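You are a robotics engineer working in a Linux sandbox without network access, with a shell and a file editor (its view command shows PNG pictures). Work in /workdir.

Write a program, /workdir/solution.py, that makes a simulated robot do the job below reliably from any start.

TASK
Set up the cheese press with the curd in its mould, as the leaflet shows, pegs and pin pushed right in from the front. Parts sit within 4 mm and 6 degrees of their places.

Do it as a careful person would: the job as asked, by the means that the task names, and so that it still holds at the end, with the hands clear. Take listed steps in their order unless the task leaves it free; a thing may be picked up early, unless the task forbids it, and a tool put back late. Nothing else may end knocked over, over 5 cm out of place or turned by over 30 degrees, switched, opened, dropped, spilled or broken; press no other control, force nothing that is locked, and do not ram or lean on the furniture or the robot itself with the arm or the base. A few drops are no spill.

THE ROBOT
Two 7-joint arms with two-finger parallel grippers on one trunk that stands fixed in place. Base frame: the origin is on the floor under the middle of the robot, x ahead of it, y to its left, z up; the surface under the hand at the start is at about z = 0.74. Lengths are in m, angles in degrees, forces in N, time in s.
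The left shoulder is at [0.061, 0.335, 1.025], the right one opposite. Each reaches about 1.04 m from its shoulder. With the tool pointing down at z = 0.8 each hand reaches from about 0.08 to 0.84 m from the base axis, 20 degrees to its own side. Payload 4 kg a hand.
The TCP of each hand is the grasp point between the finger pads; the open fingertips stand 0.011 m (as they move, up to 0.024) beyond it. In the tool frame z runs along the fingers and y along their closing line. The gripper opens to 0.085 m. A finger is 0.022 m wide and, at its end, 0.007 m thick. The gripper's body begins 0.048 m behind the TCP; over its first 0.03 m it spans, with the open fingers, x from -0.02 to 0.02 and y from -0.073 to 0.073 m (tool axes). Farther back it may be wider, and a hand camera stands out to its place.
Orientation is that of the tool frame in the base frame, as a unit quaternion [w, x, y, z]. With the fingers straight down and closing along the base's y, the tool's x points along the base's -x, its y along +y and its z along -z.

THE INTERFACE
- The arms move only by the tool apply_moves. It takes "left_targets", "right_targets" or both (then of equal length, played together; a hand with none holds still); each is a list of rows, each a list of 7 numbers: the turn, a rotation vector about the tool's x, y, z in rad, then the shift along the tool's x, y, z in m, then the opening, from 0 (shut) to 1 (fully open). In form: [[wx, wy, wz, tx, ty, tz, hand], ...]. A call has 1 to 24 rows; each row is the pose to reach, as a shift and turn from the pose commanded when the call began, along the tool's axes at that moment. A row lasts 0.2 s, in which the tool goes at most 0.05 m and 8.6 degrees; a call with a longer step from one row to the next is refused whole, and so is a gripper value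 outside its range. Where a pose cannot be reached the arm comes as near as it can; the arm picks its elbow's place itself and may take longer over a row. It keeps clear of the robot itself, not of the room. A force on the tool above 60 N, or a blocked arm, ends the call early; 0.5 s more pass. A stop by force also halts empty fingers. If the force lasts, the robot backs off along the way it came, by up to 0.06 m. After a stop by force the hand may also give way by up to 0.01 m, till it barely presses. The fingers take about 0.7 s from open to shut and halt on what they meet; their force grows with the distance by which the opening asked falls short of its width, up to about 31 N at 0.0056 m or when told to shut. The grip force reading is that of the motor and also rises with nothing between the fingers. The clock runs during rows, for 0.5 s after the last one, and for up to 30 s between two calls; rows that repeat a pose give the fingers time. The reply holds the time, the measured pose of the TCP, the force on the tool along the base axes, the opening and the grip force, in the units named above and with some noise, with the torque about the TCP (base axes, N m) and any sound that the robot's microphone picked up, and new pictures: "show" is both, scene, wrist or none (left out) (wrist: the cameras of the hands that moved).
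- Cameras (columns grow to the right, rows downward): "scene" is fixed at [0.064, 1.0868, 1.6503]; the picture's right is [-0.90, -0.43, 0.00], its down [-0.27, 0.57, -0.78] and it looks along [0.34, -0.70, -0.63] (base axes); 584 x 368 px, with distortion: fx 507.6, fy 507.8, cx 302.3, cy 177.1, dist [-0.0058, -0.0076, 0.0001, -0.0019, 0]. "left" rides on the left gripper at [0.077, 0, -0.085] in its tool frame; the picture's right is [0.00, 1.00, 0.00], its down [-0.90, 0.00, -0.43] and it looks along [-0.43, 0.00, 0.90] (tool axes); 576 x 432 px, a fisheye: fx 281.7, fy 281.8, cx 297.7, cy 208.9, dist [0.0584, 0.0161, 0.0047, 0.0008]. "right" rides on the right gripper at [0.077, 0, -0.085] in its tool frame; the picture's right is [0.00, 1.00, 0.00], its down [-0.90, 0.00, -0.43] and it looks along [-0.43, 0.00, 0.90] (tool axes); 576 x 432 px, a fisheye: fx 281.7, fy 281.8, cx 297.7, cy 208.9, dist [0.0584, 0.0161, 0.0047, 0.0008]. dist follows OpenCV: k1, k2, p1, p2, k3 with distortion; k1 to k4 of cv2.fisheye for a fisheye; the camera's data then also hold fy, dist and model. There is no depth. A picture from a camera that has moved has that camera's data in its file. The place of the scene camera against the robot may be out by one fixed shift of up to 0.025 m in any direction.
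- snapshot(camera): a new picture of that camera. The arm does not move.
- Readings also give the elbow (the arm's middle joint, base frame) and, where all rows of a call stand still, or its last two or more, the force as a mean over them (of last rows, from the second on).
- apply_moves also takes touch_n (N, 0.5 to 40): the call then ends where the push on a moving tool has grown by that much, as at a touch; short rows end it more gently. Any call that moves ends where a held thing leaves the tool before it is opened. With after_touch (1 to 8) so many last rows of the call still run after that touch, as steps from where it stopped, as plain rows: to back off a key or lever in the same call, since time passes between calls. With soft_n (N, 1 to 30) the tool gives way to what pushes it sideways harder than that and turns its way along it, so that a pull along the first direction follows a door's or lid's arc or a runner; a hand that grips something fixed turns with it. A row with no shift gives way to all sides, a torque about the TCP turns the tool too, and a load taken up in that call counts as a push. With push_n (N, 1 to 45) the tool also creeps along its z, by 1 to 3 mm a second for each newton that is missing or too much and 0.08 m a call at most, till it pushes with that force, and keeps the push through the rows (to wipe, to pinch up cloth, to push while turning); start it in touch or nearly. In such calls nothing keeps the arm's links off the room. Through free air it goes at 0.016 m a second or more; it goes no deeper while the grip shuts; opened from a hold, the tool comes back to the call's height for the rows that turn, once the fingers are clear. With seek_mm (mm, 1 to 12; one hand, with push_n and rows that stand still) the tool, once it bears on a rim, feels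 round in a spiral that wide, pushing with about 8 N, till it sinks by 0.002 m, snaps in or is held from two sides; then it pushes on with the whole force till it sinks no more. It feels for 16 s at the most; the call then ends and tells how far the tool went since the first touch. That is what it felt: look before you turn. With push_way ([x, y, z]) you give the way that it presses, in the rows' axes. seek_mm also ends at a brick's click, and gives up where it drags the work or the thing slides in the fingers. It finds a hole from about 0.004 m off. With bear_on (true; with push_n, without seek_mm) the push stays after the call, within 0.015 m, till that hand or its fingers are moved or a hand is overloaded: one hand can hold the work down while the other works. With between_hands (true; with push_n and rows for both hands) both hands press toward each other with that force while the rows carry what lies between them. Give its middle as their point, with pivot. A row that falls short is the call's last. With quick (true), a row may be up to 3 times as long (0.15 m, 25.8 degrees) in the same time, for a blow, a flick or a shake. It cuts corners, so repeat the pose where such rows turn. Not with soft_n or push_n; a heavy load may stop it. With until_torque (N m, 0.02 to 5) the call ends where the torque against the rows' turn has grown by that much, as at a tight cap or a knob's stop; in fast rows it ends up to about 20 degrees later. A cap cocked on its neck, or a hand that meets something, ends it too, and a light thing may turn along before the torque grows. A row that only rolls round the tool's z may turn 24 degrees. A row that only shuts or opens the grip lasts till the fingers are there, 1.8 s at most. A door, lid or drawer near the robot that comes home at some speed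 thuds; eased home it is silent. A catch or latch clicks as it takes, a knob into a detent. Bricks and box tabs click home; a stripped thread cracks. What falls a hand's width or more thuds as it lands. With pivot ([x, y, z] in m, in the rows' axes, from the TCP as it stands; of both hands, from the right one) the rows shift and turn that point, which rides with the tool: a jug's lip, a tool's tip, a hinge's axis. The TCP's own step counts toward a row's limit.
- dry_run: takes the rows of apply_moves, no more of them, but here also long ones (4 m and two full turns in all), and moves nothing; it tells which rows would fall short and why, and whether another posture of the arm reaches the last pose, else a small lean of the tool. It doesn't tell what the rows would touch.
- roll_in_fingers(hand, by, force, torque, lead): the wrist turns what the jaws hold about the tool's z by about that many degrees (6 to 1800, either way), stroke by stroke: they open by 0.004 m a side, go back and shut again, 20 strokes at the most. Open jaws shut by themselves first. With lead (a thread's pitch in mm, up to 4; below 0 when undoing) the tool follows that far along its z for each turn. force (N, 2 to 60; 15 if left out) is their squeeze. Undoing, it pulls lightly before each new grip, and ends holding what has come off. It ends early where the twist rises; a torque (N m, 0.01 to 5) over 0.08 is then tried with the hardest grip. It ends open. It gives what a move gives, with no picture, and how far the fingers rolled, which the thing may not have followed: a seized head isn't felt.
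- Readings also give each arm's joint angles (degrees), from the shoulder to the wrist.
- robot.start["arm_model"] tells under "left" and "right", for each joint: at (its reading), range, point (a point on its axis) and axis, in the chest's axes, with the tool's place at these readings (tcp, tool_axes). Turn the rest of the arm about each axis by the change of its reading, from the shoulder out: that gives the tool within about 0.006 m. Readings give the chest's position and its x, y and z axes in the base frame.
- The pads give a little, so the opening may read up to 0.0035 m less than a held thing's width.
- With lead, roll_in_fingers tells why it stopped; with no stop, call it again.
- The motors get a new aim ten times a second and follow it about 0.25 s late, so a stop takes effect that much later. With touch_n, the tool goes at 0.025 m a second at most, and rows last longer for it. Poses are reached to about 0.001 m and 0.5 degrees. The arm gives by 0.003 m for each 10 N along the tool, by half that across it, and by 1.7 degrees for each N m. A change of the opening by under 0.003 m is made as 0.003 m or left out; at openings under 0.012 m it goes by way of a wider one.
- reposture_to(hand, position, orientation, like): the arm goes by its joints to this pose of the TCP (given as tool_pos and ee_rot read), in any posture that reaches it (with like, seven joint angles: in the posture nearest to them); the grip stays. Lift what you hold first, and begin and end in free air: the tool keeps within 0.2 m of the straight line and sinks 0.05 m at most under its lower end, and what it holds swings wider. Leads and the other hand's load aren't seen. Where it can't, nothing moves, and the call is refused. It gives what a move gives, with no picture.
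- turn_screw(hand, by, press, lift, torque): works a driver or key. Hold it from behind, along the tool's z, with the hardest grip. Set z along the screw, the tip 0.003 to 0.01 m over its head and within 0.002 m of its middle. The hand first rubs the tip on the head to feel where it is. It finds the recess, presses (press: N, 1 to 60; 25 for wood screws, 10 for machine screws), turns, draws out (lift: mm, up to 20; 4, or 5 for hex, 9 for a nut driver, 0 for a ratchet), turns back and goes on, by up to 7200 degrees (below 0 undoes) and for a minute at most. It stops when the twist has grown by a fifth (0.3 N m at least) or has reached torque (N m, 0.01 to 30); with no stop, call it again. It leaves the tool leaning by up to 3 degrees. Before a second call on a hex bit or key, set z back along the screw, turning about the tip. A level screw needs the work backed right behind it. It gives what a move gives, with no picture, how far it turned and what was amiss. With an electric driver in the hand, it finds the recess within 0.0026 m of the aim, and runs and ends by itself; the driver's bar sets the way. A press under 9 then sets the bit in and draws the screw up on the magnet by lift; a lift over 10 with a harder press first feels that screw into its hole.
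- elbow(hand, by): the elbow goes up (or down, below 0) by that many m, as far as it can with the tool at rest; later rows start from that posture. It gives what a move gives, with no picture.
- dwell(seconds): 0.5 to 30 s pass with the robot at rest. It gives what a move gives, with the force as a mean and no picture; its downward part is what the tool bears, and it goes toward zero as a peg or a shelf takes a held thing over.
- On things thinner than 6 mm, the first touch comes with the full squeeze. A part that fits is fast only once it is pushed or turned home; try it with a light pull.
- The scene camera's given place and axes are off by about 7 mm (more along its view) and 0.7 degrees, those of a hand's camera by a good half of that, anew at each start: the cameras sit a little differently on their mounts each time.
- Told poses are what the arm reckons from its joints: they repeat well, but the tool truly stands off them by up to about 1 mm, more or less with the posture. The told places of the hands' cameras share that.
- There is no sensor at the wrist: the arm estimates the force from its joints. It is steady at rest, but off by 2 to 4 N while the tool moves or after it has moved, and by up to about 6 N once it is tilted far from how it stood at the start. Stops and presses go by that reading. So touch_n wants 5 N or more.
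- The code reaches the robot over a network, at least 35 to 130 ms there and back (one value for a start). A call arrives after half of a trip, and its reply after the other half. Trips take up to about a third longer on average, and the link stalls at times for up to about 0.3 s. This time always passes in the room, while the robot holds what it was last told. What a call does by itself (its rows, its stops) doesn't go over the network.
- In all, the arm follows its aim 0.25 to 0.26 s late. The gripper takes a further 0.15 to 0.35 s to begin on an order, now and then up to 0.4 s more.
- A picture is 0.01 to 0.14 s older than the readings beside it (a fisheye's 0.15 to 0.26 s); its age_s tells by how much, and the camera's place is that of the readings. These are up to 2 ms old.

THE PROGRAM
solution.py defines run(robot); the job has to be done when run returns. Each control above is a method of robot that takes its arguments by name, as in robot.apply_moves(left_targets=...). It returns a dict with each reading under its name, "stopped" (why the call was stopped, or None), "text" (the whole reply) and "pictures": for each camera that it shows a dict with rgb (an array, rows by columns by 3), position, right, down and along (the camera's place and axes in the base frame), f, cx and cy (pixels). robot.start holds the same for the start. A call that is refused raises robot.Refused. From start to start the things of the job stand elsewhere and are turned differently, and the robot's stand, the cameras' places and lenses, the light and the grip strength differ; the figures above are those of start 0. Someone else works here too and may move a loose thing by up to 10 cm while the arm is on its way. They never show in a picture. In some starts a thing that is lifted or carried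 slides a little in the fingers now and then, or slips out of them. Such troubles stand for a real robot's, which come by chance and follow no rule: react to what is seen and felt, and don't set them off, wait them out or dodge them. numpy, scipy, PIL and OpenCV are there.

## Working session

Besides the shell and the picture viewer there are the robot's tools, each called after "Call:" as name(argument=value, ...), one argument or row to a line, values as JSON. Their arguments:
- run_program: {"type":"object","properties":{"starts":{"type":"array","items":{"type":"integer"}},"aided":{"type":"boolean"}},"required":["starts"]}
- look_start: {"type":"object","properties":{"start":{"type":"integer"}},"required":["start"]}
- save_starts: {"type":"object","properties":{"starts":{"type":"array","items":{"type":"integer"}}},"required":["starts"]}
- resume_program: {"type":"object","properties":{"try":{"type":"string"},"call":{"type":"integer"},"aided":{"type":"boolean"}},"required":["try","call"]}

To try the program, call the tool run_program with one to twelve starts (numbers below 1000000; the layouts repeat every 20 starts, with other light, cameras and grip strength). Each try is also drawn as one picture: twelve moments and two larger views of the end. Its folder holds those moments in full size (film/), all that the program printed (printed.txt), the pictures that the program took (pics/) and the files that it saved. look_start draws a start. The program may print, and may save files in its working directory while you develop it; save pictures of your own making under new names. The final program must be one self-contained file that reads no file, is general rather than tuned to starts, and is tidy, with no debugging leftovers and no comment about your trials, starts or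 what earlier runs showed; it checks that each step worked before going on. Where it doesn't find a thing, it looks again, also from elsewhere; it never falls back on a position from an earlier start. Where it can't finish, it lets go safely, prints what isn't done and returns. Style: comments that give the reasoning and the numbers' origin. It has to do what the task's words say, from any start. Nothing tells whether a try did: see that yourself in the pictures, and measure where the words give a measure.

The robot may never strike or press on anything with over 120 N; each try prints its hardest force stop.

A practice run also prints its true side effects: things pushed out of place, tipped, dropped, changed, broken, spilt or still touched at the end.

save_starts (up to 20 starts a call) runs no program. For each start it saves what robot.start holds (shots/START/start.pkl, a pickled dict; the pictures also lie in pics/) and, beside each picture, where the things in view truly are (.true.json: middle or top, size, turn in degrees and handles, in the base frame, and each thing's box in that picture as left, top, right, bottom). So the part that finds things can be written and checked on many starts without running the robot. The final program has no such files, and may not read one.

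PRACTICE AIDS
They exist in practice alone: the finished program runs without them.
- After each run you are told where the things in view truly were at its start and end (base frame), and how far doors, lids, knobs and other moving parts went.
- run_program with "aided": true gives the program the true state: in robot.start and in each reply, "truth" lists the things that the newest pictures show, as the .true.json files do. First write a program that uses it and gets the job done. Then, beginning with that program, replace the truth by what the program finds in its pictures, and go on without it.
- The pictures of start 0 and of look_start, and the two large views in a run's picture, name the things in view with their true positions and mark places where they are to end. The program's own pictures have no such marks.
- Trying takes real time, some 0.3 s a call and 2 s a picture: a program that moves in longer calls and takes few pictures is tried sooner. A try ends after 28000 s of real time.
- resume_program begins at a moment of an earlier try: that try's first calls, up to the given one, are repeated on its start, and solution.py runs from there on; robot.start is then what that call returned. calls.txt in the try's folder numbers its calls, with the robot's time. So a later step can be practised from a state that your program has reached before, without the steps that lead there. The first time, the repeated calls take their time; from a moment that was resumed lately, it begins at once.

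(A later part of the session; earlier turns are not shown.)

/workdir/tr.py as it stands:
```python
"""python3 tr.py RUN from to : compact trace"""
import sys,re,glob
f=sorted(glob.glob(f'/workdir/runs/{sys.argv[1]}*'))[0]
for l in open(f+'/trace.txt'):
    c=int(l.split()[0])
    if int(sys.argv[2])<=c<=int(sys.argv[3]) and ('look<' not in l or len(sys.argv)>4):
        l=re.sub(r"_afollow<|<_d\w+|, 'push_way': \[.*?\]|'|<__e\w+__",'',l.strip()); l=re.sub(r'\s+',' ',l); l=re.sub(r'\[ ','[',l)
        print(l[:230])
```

```bash
cd /workdir && export OMP_NUM_THREADS=1 OPENBLAS_NUM_THREADS=1 PYTHONPATH=$PYTHONPATH:/workdir:/workdir/tmp; ls runs/058_start130; sed -n 100,130p runs/058_start130/calls.txt | cut -c1-260; python3 tr.py 057_start110 104 125 | cut -c1-330
```

```text
calls.txt
film
film.png
pics
printed.txt
solution.py
100 222.5 s apply_moves
101 223.7 s apply_moves
102 223.8 s dry_run
103 227.6 s apply_moves
104 228.8 s apply_moves
105 233.6 s apply_moves
106 233.7 s dry_run
107 238.8 s apply_moves
108 240.0 s apply_moves
109 240.9 s apply_moves
110 242.4 s apply_moves
111 243.6 s apply_moves
112 244.4 s apply_moves
113 244.6 s dry_run
114 249.6 s apply_moves
115 253.4 s apply_moves
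116 254.6 s apply_moves
117 254.8 s dry_run
118 259.8 s apply_moves
119 264.2 s apply_moves
120 265.4 s apply_moves
121 267.0 s dry_run
122 272.1 s apply_moves
123 275.7 s apply_moves
124 276.9 s apply_moves
125 277.0 s dry_run
126 281.1 s apply_moves
127 282.3 s apply_moves
128 286.8 s apply_moves
129 287.0 s dry_run
130 292.0 s apply_moves
104 t=214 l _dropping<move<withdraw 4 [7.3 -0.2 -22.8] pos [638.9 84.4 849.1] F [0.8, -0.5, -1.8] w 12.0 g 0.2
107 t=220 l _dropping<travel<look_at 21 [21.4 -118.3 -72. ] pos [652.2 201.8 925.7] F [-1.1, 0.4, -2.2] w 12.0 g 0.1
110 t=227 l _dropping<travel<look_at 22 [67. 70.8 24.3] pos [593.9 128.6 950.8] F [16.1, -0.5, 27.7] w 11.5 g 0.1
112 t=231 l _dropping<set_fingers<gripping 2 [0. 0. 0.] pos [593.8 129. 950.6] F [0.4, -0.9, 0.3] w 84.8 g 0.0
114 t=236 l _dropping<travel<hover 18 [-61.4 -408.5 102.5] pos [559.5 538.8 807.3] F [0.0, 0.2, 1.2] w 84.8 g 0.2
115 t=237 l _dropping<set_fingers<gripping 2 [0. 0. 0.] pos [559.4 538.7 807.7] F [-0.9, 0.0, 0.0] w 84.8 g 0.1
117 t=239 l _dropping<travel<hover 9 [17.9 2.6 -22.9] pos [577.7 536.1 830.2] F [0.5, -0.6, -2.1] w 84.8 g 0.1
119 t=241 l _dropping<move<gripping 1 [0.7 0.6 0.7] pos [578.3 535.5 829. ] F [-1.2, 1.1, -1.8] w 84.8 g 0.1
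120 t=244 l _dropping<move<gripping 12 [0. 0. 45.] {touch_n: 7.0} pos [578.7 535.5 784. ] F [1.3, -0.7, 0.4] w 84.8 g 0.0
122 t=246 l _dropping<move<gripping 1 [-0.2 -0.3 0. ] pos [578.1 536.2 784.4] F [0.3, -0.2, 0.7] w 84.8 g 0.0
123 t=248 l _dropping<set_fingers<grip 2 [0. 0. 0.] pos [578.1 536.3 784.6] F [0.4, -0.2, 0.5] w 74.8 g 21.1
124 t=250 l _dropping<move<withdraw 8 [0. 0. -45.] pos [578.7 536.6 829.1] F [-2.0, 0.0, -1.1] w 74.8 g 21.4
```

View /workdir/runs/058_start130/film.png

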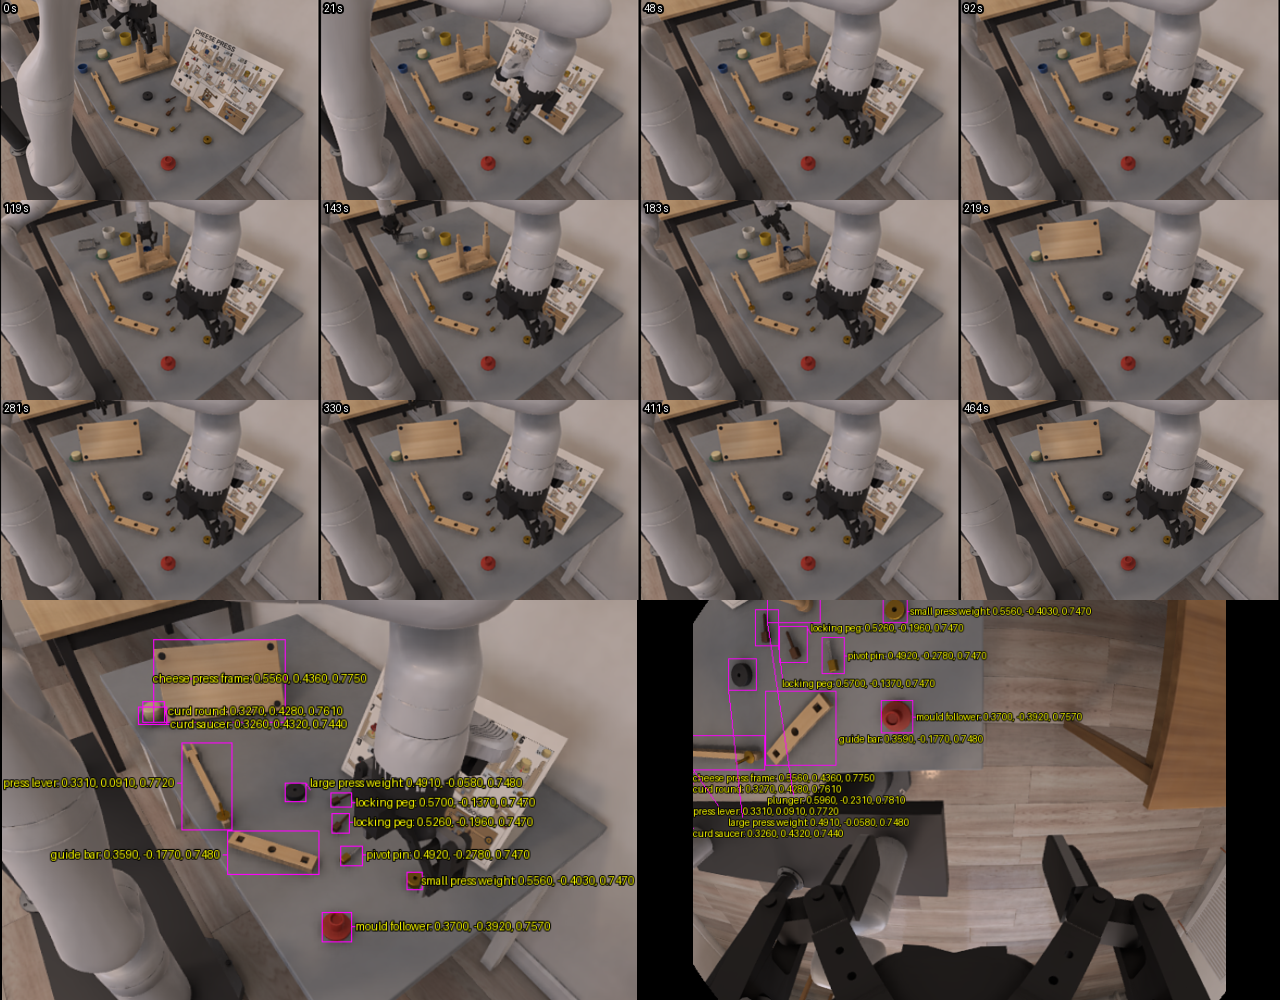

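```bash
cd /workdir; wc -l src/*.py; cat src/f_bench.py
```

```text
   267 src/a_geom.py
   282 src/b_parts.py
   254 src/c_sight.py
   108 src/d_find.py
   171 src/e_arm.py
   198 src/f_bench.py
   237 src/g_plan.py
   466 src/h_skill.py
    21 src/i_run.py
  2004 total


# ---------------------------------------------------------------- keeping clear

TIGHT, ROOMY = 6 * MM, 20 * MM                 # the least gap allowed, and the gap kept when passing
ROBOT_X = 0.15                                 # the arms' columns and the mast end about here


class Room:
    """What a moving hand could run into, as a cloud of points."""

    def __init__(self, clouds):
        self.points = np.vstack([np.zeros((0, 3)), *clouds])

    def with_hand(self, T, opening):
        return Room([self.points, *(carry(T, shape.skin) for shape in hand_shapes(round(opening)))])

    def gap(self, shape, T, table=True):
        corners = carry(T, shape.corners)
        low, high = corners.min(axis=0), corners.max(axis=0)
        near = self.points[within(self.points, low - ROOMY, high + ROOMY)]
        least = shape.distances(carry(inv(T), near), ROOMY).min(initial=ROOMY)
        return min(least, max(low[2] - TABLE_Z, 0)) if table else least

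    @cached_property
    def spots(self):
        """Spots (x, y) in the middle of the table, the roomiest first and a hand's width apart."""
        grid = np.array(list(itertools.product(np.arange(0.36, 0.67, 0.03), np.arange(-0.42, 0.43, 0.03))))
        space, kept = cKDTree(self.points[:, :2]).query(grid)[0], []
        for k in np.argsort(-space):
            if space[k] > 0.04 and all(length(grid[k] - spot) > 0.085 for spot in kept):
                kept.append(grid[k])
        return kept

    def round_hand(self, T, opening, held=None):
        """The gap round a hand. Fingertips and the held part are known exactly, so they count 5 mm more."""
        tips, rest = hand_shapes(round(opening))
        gaps = [self.gap(tips, T, table=False) + 5 * MM, self.gap(rest, T)]
        if held:
            gaps += [self.gap(held.shape, T @ held.T) + 5 * MM,
                     carry(T @ held.T, held.shape.corners)[:, 0].min() - ROBOT_X]
        return min(gaps)


def routes(arm, A, B):
    """Paths from A to B: up, across and down, turning either way round. The low and direct ones
    come first, then those that bulge out toward the middle of the arm's space, or anywhere."""
    def raised(T, height):
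        T = moved(T, UP * max(height - T[2, 3], 0))
        inward = unit((arm.shoulder - T[:3, 3] + WRIST_TO_TCP * T[:3, 2]) * (1, 1, 0))
        return moved(T, 1.2 * inward * max(arm.posture(T)[0] - 0.725, 0))    # draw in where the arm is too short

    chance, middle = np.random.default_rng(0), np.array([0.45, 0.25 * arm.sign, 1.15])
    heights = np.arange(min(A[2, 3], B[2, 3]), 1.2, 0.025)
    plans = [(h, h, middle, share) for share in (0, 0.6) for h in heights]
    plans += [(*chance.choice(heights, 2), middle + chance.uniform(-1, 1, 3) * (0.2, 0.3, 0.15), 1) for _ in range(150)]
    step = 0.03 if arm.held else 0.04
    for up, down, via, share in plans:
        A2, B2 = raised(A, up), raised(B, down)
        aside = share * (via - (A2 + B2)[:3, 3] / 2)
        for laps in (0, 1, -1):
            across = between(A2, B2, laps, step / (1 + share), least=int(length(aside) * 160))
            across = [moved(T, aside * np.sin(np.pi * (k + 1) / len(across))) for k, T in enumerate(across)]
            # The arm lags behind its aim; a repeated pose keeps it from cutting the corner.
            yield between(A, A2, 0, step) + [A2] + across + [B2] + between(B2, B, 0, step)


def viewpoint(target, distance, yaw, tilt):
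    """The tool pose that shows `target` in the upper part of the picture, clear of the fingers."""
    T = turn("z", yaw) @ turn("y", tilt) @ DOWN
    sight = T @ MOUNT @ turn("x", 12)
    return moved(T, np.asarray(target) - sight[:3, 3] - distance * sight[:3, 2])


# ---------------------------------------------------------------- the workplace

# Large and distinct things are sought first; what is found is masked out for the rest.
SEARCH_ORDER = [FRAME, LEAFLET, LEVER, BAR, LINER, CUP, FOLLOWER, CURD, SAUCER, MOULD, LARGE, PAN,
                PLUNGER, SMALL, PIN, *PEGS]
# Spots (x, y), with the hand's yaw and tilt, that cover the left half of the table; mirrored for the right.
STATIONS = (0.40, 0.44, 70, 10), (0.52, 0.08, 90, 22), (0.66, 0.2, 180, 25), (0.54, 0.3, 270, 2)
SECOND_STATIONS = (0.33, 0.15, 40, 5), (0.62, 0.48, 150, 20), (0.36, 0.35, 220, 10), (0.6, 0.0, 300, -5)
NEAR, FAR = (0.24, 0.32), (0.42, 0.36)         # distances for a look at one part, and at its surroundings


class Bench:
    """The two arms, and where everything is believed to be."""

    def __init__(self, robot):
        self.arms = [Arm(robot, side) for side in HANDS]
        self.things = {}
        self.last_seen = np.array([0.5, 0, TABLE_Z])    # where a missing part is sought first
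        self.first_views = [View(robot.start["pictures"][arm.side], arm) for arm in self.arms]

    def other(self, arm):
        return self.arms[arm is self.arms[0]]

    def bodies(self, *but):
        return [b for b in self.things.values() if b not in but]

    def room(self, *but):
        return Room([carry(b.world, b.shape.skin) for b in self.bodies(*but)])

    def room_for(self, arm, *but):
        """Everything in the way of an arm, the other hand included."""
        other = self.other(arm)
        return self.room(arm.held, *but).with_hand(other.hand.T, other.width)

    def travel(self, arm, goal):
        """Moves through free air by the first route that is in reach and clear of everything."""
        room, start = self.room_for(arm), arm.aim
        opening = max(arm.width, arm.opening)
        floor = min(TIGHT, *(room.round_hand(T, opening, arm.held) for T in (start, goal))) - 0.5 * MM

        def clear(T):
            # Straight above either end a narrow gap will do; further out it has to be wide.
            away = min(length((T - end)[:2, 3]) + gap(T, end)[1] * 1.5 * MM for end in (start, goal))
            return room.round_hand(T, opening, arm.held) >= min(floor + 0.3 * away, ROOMY)

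        usable = (poses for poses in routes(arm, start, goal) if arm.can_follow(poses) and all(map(clear, poses)))
        for poses in itertools.islice(usable, 8):
            if len(poses) < 8 or arm.robot_agrees(poses):
                stopped = arm.follow(poses)
                if not stopped:
                    return
                if "left the tool" not in stopped:
                    arm.setbacks.append(goal)
                raise Trouble(f"the {arm.side} arm was stopped on its way: {stopped}")
        arm.setbacks.append(goal)
        raise NoWay(f"the {arm.side} arm has no clear way")

    def park(self, arm):
        if gap(arm.aim, arm.home)[0] > 0.01:
            self.travel(arm, arm.home)
        if arm.twisted and not arm.held:
            arm.unwind()

    def look_at(self, target, distances=NEAR):
        """Two pictures of a spot from different sides, taken by a free hand."""
        poses = np.array([viewpoint(target, distance, yaw, tilt) for distance in distances
                          for tilt in (0, 20) for yaw in range(0, 360, 30)])
        free = [arm for arm in self.arms if not arm.held]
        arm, views = min(free, key=lambda arm: arm.strain(poses).clip(0, 1).sum()), []
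        self.park(self.other(arm))
        room, strains = self.room_for(arm), arm.strain(poses)
        for k in np.argsort(strains.round(1), kind="stable"):
            if (len(views) < 2 and strains[k] < 1 and all(gap(poses[k], view.tool)[1] > 70 for view in views)
                    and room.round_hand(poses[k], OPEN) >= ROOMY):
                with suppress(NoWay):
                    self.travel(arm, poses[k])
                    views.append(arm.look())
        return views

    def look_round(self, stations):
        views = []
        for arm in self.arms[::-1]:
            self.park(self.other(arm))
            for x, y, yaw, tilt in stations:
                with suppress(NoWay):
                    self.travel(arm, viewpoint((x, y * arm.sign, TABLE_Z), 0.43, yaw * arm.sign, tilt))
                    views.append(arm.look())
        return views

    def calibrate(self, views):
        """Finds how the cameras really sit: by the open pads, which are fixed to the hand, and by
        the frame, which has to stay in one place as the hands turn round it."""
        frame, sightings = self.things.get(FRAME), []
        for arm in self.arms:
            own, pads = [v for v in views if v.hand is arm.hand], Body(PADS, parent=arm.hand)
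            if not frame:
                arm.mount.T = MOUNT
                lock_on(own, pads, spread_in(MOUNT, np.eye(4), spread(13, 13, 20)))
                arm.mount.T, pads.T = inv(pads.T) @ MOUNT, np.eye(4)
            sightings += [(v, b) for v in own for b in (pads, frame) if b]
        loose = {arm.mount: spread(4, 4, 6, 0.5, 0.5, 0.5) for arm in self.arms}
        priors = dict.fromkeys(loose, MOUNT)
        fit(sightings, {**loose, frame: on_table(frame, 10, 3, 0.3)} if frame else loose, priors=priors)

    def survey(self):
        """Finds everything on the table, looking again from elsewhere for what is missing."""
        for arm in self.arms:
            arm.unwind()
        views = self.first_views + self.look_round(STATIONS)
        self.calibrate(views)
        for stations in (SECOND_STATIONS, STATIONS, None):
            for kind in SEARCH_ORDER:
                body = kind not in self.things and find(views, kind, self.bodies())
                if body:
                    self.things[kind] = body
                    if kind is FRAME:
                        self.calibrate(views)
            missing = [kind.name for kind in SEARCH_ORDER if kind not in self.things and kind is not SAUCER]
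            if not missing or not stations:
                break
            print("Looking again for:", ", ".join(missing))
            views = views[-8:] + self.look_round(stations)
        if FRAME not in self.things:
            raise Trouble("the frame is nowhere to be seen")
```

```bash
cd /workdir; cat src/e_arm.py; python3 tr.py 057_start110 100 128
```

```text
# ---------------------------------------------------------------- moving

class Trouble(Exception):
    """A step didn't go as planned; the message says how."""


class NoWay(Trouble):
    """No way was found to make a move; nothing has moved."""


UPPER_ARM, FOREARM, WRIST_TO_TCP = 0.4208, 0.3143, 0.3095      # from the robot's arm model


def swing_and_yaw(T):
    """A tool orientation as its lean from straight down (rotation vector) and its yaw."""
    swing = unit(np.cross(-UP, T[:3, 2])) * np.radians(angle_between(-UP, T[:3, 2]))
    return swing, heading((spin(-swing) @ T)[:3, 1]) - 90


def between(A, B, laps=0, step=0.04, turn_step=7.5, least=0):
    """Poses from A (left out) to B, in steps that one row may take. `laps` adds whole turns."""
    (swing_a, yaw_a), (swing_b, yaw_b) = swing_and_yaw(A), swing_and_yaw(B)
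    yaw = (yaw_b - yaw_a + 180) % 360 - 180 + 360 * laps
    angle = abs(yaw) + np.degrees(length(swing_b - swing_a))
    n = int(max(gap(A, B)[0] / step, angle / turn_step, least)) + 1
    return [shift(*(A + s * (B - A))[:3, 3]) @ spin(swing_a + s * (swing_b - swing_a))
            @ turn("z", yaw_a + s * yaw) @ DOWN for s in np.arange(1, n + 1) / n]


class Arm:
    """One arm: its reach, its latest readings and the calls that move it."""

    def __init__(self, robot, side):
        self.robot, self.side = robot, side
        self.sign = 1 if side == "left" else -1
        self.shoulder = np.add(robot.start["chest position"], robot.start["arm_model"][side]["point"][1])
        self.hand, self.mount = Body(), Body(T=MOUNT)
        self.home = shift(0.36, 0.52 * self.sign, 1.12) @ turn("z", 180) @ DOWN    # above the table's near corner
        self.twin = np.vstack([self.bones(self.home), self.home[:3, 3]]) * (1, -1, 1)    # the other arm, at its home
        self.setbacks = []                             # poses from which a step has just failed
        self.held = self.hold = self.grasp = None      # the part in the hand, its pose there, and the Grasp
        self.read(robot.start)
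        self.aim, self.opening = self.hand.T, self.width

    def read(self, reply):
        w, x, y, z = reply[self.side + "_ee_rot"]
        self.hand.T = shift(*reply[self.side + "_tool_pos"]) @ spin(Rotation.from_quat([x, y, z, w]).as_rotvec())
        self.width = reply[self.side + "_grip_width"] / MM
        self.force, self.squeeze = np.array(reply[self.side + "_force"]), reply[self.side + "_grasp_force"]
        joints = reply[self.side + "_joint angles"]
        # With its second joint bent backward, the arm soon meets the end of its first one.
        self.twisted, self.last_joint = joints[1] < -3, self.sign * joints[6]
        self.reply = reply

    def joints(self, T):
        """For tool poses: where the elbow and the wrist are, with the elbow up."""
        wrist = T[..., :3, 3] - WRIST_TO_TCP * T[..., :3, 2]
        span, line = length(wrist - self.shoulder)[..., None], unit(wrist - self.shoulder)
        along = (UPPER_ARM ** 2 - FOREARM ** 2 + span ** 2) / (2 * span)
        rise = np.sqrt(np.maximum(UPPER_ARM ** 2 - along ** 2, 0)) * unit(UP - line * line[..., 2:])
        return self.shoulder + along * line + rise, wrist

    def bones(self, T):
        """For tool poses: points along the arm's middle, from the shoulder to the palm."""
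        elbow, wrist = self.joints(T)
        ends = 0 * elbow + self.shoulder, elbow, wrist, T[..., :3, 3] - 0.1 * T[..., :3, 2]
        return np.concatenate([np.linspace(a, b, 8, axis=-2) for a, b in zip(ends, ends[1:])], axis=-2)

    def posture(self, T):
        """For tool poses: the wrist's span from the shoulder, and its three angles."""
        x, y, z, _ = np.moveaxis(T[..., :3, :], -1, 0)
        elbow, wrist = self.joints(T)
        reach, hinge = wrist - self.shoulder, np.cross(wrist - elbow, z)
        roll = np.degrees(np.arctan2(-dot(hinge, x), -dot(hinge, y)))
        return length(reach), angle_between(np.cross(UP, reach), hinge), angle_between(wrist - elbow, z), roll

    def strain(self, T):
        """0 for a pose well inside the joints' ranges, 1 at the usable limit, more beyond."""
        span, sideways, bend, roll = self.posture(T)
        apart = length(self.bones(T)[..., 11::2, None, :] - self.twin[::2]).min(axis=(-1, -2))
        # The limits: a span of 0.243 to 0.735 m, 117 degrees of bend, 175 of roll, 0.12 m between
        # the arms' middles. Near no bend the wrist is singular.
        return np.max([0 * span, (span - 0.64) / 0.086, (0.32 - span) / 0.06, (bend - 95) / 18, (30 - bend) / 20,
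                       (sideways - 90) / 40, (abs(roll) - 140) / 29, (0.21 - apart) / 0.07], axis=0)

    def failures(self, poses):
        """For tool poses: how many setbacks there were at much the same pose."""
        return sum((length((poses - T)[:, :3, 3]) < 0.04) & (length((poses - T)[:, :3, :3]).max(axis=1) < 0.3)
                   for T in self.setbacks)

    def can_follow(self, poses):
        """Whether a path stays in reach, and the last joint never has to pass its end."""
        span, _, bend, roll = self.posture(np.array([self.aim, *poses]))
        roll = abs(np.degrees(np.unwrap(np.radians([self.last_joint, *roll]))))
        return (within(np.c_[span, bend][1:], (min(0.25, span[0]), 6), (max(0.731, span[0]), max(116, bend[0]))).all()
                and roll[2:].max() < max(176, roll[1] + 8) and roll[-1] < 176)

    def rows(self, poses):
        rows, last = [], np.zeros(3)
        for T in poses:
            six = twist(inv(self.aim) @ T)
            # Past half a turn, the rotation vector has to keep growing instead of flipping over.
            last = min(six[3:], six[3:] - 2 * np.pi * unit(six[3:]), key=lambda v: length(v - last))
            rows.append([*map(float, last), *map(float, six[:3]), min(self.opening / OPEN, 1.0)])
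        return rows

    def robot_agrees(self, poses):
        """Asks the robot, which also knows where its own body and its other arm are."""
        picked = [poses[int(k)] for k in np.unique(np.linspace(0, len(poses) - 1, 24).round())]
        try:
            return "fall short" not in self.robot.dry_run(**{self.side + "_targets": self.rows(picked)})["text"]
        except self.robot.Refused:
            return False

    def follow(self, poses, **options):
        """Runs through the poses; returns why the robot stopped, or None."""
        while poses:
            chunk, poses = poses[:22], poses[22:]
            try:
                self.read(self.robot.apply_moves(**{self.side + "_targets": self.rows(chunk)}, **options))
            except self.robot.Refused as refusal:
                raise Trouble(f"the robot refused a move ({refusal})") from None
            stopped = self.reply["stopped"]
            distance, angle = gap(self.hand.T, chunk[-1])
            if not stopped and (distance > (12 + 0.8 * length(self.force)) * MM or angle > 4 + length(self.force) / 4):
                stopped = "the arm fell short"
            self.aim = self.hand.T if stopped else chunk[-1]
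            if stopped:
                return stopped
        return None

    def move(self, T, step=0.02, **options):
        """Goes straight to a pose, `step` a row; returns whether the hand was stopped short of it."""
        stopped = self.follow(between(self.aim, T, step=step, turn_step=5), **options)
        if stopped and "left the tool" in stopped:     # the next look tells whether it really did
            stopped = self.follow(between(self.aim, T, step=step, turn_step=5), **options)
        return bool(stopped)

    def withdraw(self, direction, T):
        """Goes straight along `direction` until it is level with the pose T."""
        distance = (T - self.aim)[:3, 3] @ direction
        if distance > MM:
            self.move(moved(self.aim, direction * distance), 0.006)

    def lift_off(self):
        """Rises from what the hand bears on; up to 25 mm of this only take the load off."""
        self.move(moved(self.aim, UP * 0.055), 0.006)
        self.aim = self.hand.T

    def unwind(self):
        """Goes home by the joints, into the posture that `posture` reckons with."""
        # On the way the hand may sink by 0.05 m; from this height it still clears the press.
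        self.move(moved(self.aim, UP * max(1.1 - self.aim[2, 3], 0)))
        x, y, z, w = Rotation.from_matrix(self.home[:3, :3]).as_quat()
        with suppress(self.robot.Refused):
            self.read(self.robot.reposture_to(hand=self.side, position=self.home[:3, 3].tolist(),
                                              orientation=[w, x, y, z], like=[-20, 5, 10, 88, 0, 87, 34]))
        self.aim = self.hand.T

    def set_fingers(self, opening):
        self.opening = float(np.clip(opening, 0, OPEN))
        self.follow([self.aim] * 2)

    def look(self):
        """A picture, taken once the arm has settled: it is up to 0.26 s older than the readings."""
        self.follow([self.aim] * 3, show="wrist")
        view = View(self.reply["pictures"][self.side], self)
        self.aim = self.hand.T = view.tool           # later moves count from where the hand really is
        return view
100 t=208 l _dropping<move<line_up 1 [0.1 0.1 0.4] pos [638.6 84.6 839.9] F [-0.6, -0.4, -0.9] w 3.2 g 17.5
101 t=210 l _dropping<move<slide_in 7 [-4.3 0.1 13.3] {touch_n: 7.0} pos [638.7 84.4 825.5] F [0.9, 0.4, -1.7] w 2.9 g 17.7
103 t=213 l _dropping<set_fingers<put 2 [0. 0. 0.] pos [638.8 84.3 825.6] F [0.9, 0.4, -1.0] w 12.0 g 0.1
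104 t=214 l _dropping<move<withdraw 4 [7.3 -0.2 -22.8] pos [638.9 84.4 849.1] F [0.8, -0.5, -1.8] w 12.0 g 0.2
107 t=220 l _dropping<travel<look_at 21 [21.4 -118.3 -72. ] pos [652.2 201.8 925.7] F [-1.1, 0.4, -2.2] w 12.0 g 0.1
110 t=227 l _dropping<travel<look_at 22 [67. 70.8 24.3] pos [593.9 128.6 950.8] F [16.1, -0.5, 27.7] w 11.5 g 0.1
112 t=231 l _dropping<set_fingers<gripping 2 [0. 0. 0.] pos [593.8 129. 950.6] F [0.4, -0.9, 0.3] w 84.8 g 0.0
114 t=236 l _dropping<travel<hover 18 [-61.4 -408.5 102.5] pos [559.5 538.8 807.3] F [0.0, 0.2, 1.2] w 84.8 g 0.2
115 t=237 l _dropping<set_fingers<gripping 2 [0. 0. 0.] pos [559.4 538.7 807.7] F [-0.9, 0.0, 0.0] w 84.8 g 0.1
117 t=239 l _dropping<travel<hover 9 [17.9 2.6 -22.9] pos [577.7 536.1 830.2] F [0.5, -0.6, -2.1] w 84.8 g 0.1
119 t=241 l _dropping<move<gripping 1 [0.7 0.6 0.7] pos [578.3 535.5 829. ] F [-1.2, 1.1, -1.8] w 84.8 g 0.1
120 t=244 l _dropping<move<gripping 12 [0. 0. 45.] {touch_n: 7.0} pos [578.7 535.5 784. ] F [1.3, -0.7, 0.4] w 84.8 g 0.0
122 t=246 l _dropping<move<gripping 1 [-0.2 -0.3 0. ] pos [578.1 536.2 784.4] F [0.3, -0.2, 0.7] w 84.8 g 0.0
123 t=248 l _dropping<set_fingers<grip 2 [0. 0. 0.] pos [578.1 536.3 784.6] F [0.4, -0.2, 0.5] w 74.8 g 21.1
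124 t=250 l _dropping<move<withdraw 8 [0. 0. -45.] pos [578.7 536.6 829.1] F [-2.0, 0.0, -1.1] w 74.8 g 21.4
127 t=257 l _dropping<travel<bring 22 [-142.4 386.5 -99. ] pos [650. 130.9 928. ] F [-0.5, -0.5, -2.6] w 74.8 g 21.2
128 t=258 l _dropping<travel<bring 2 [0.4 0.2 53.3] pos [651. 131.1 874.7] F [0.3, 1.6, -1.6] w 74.8 g 21.0
```

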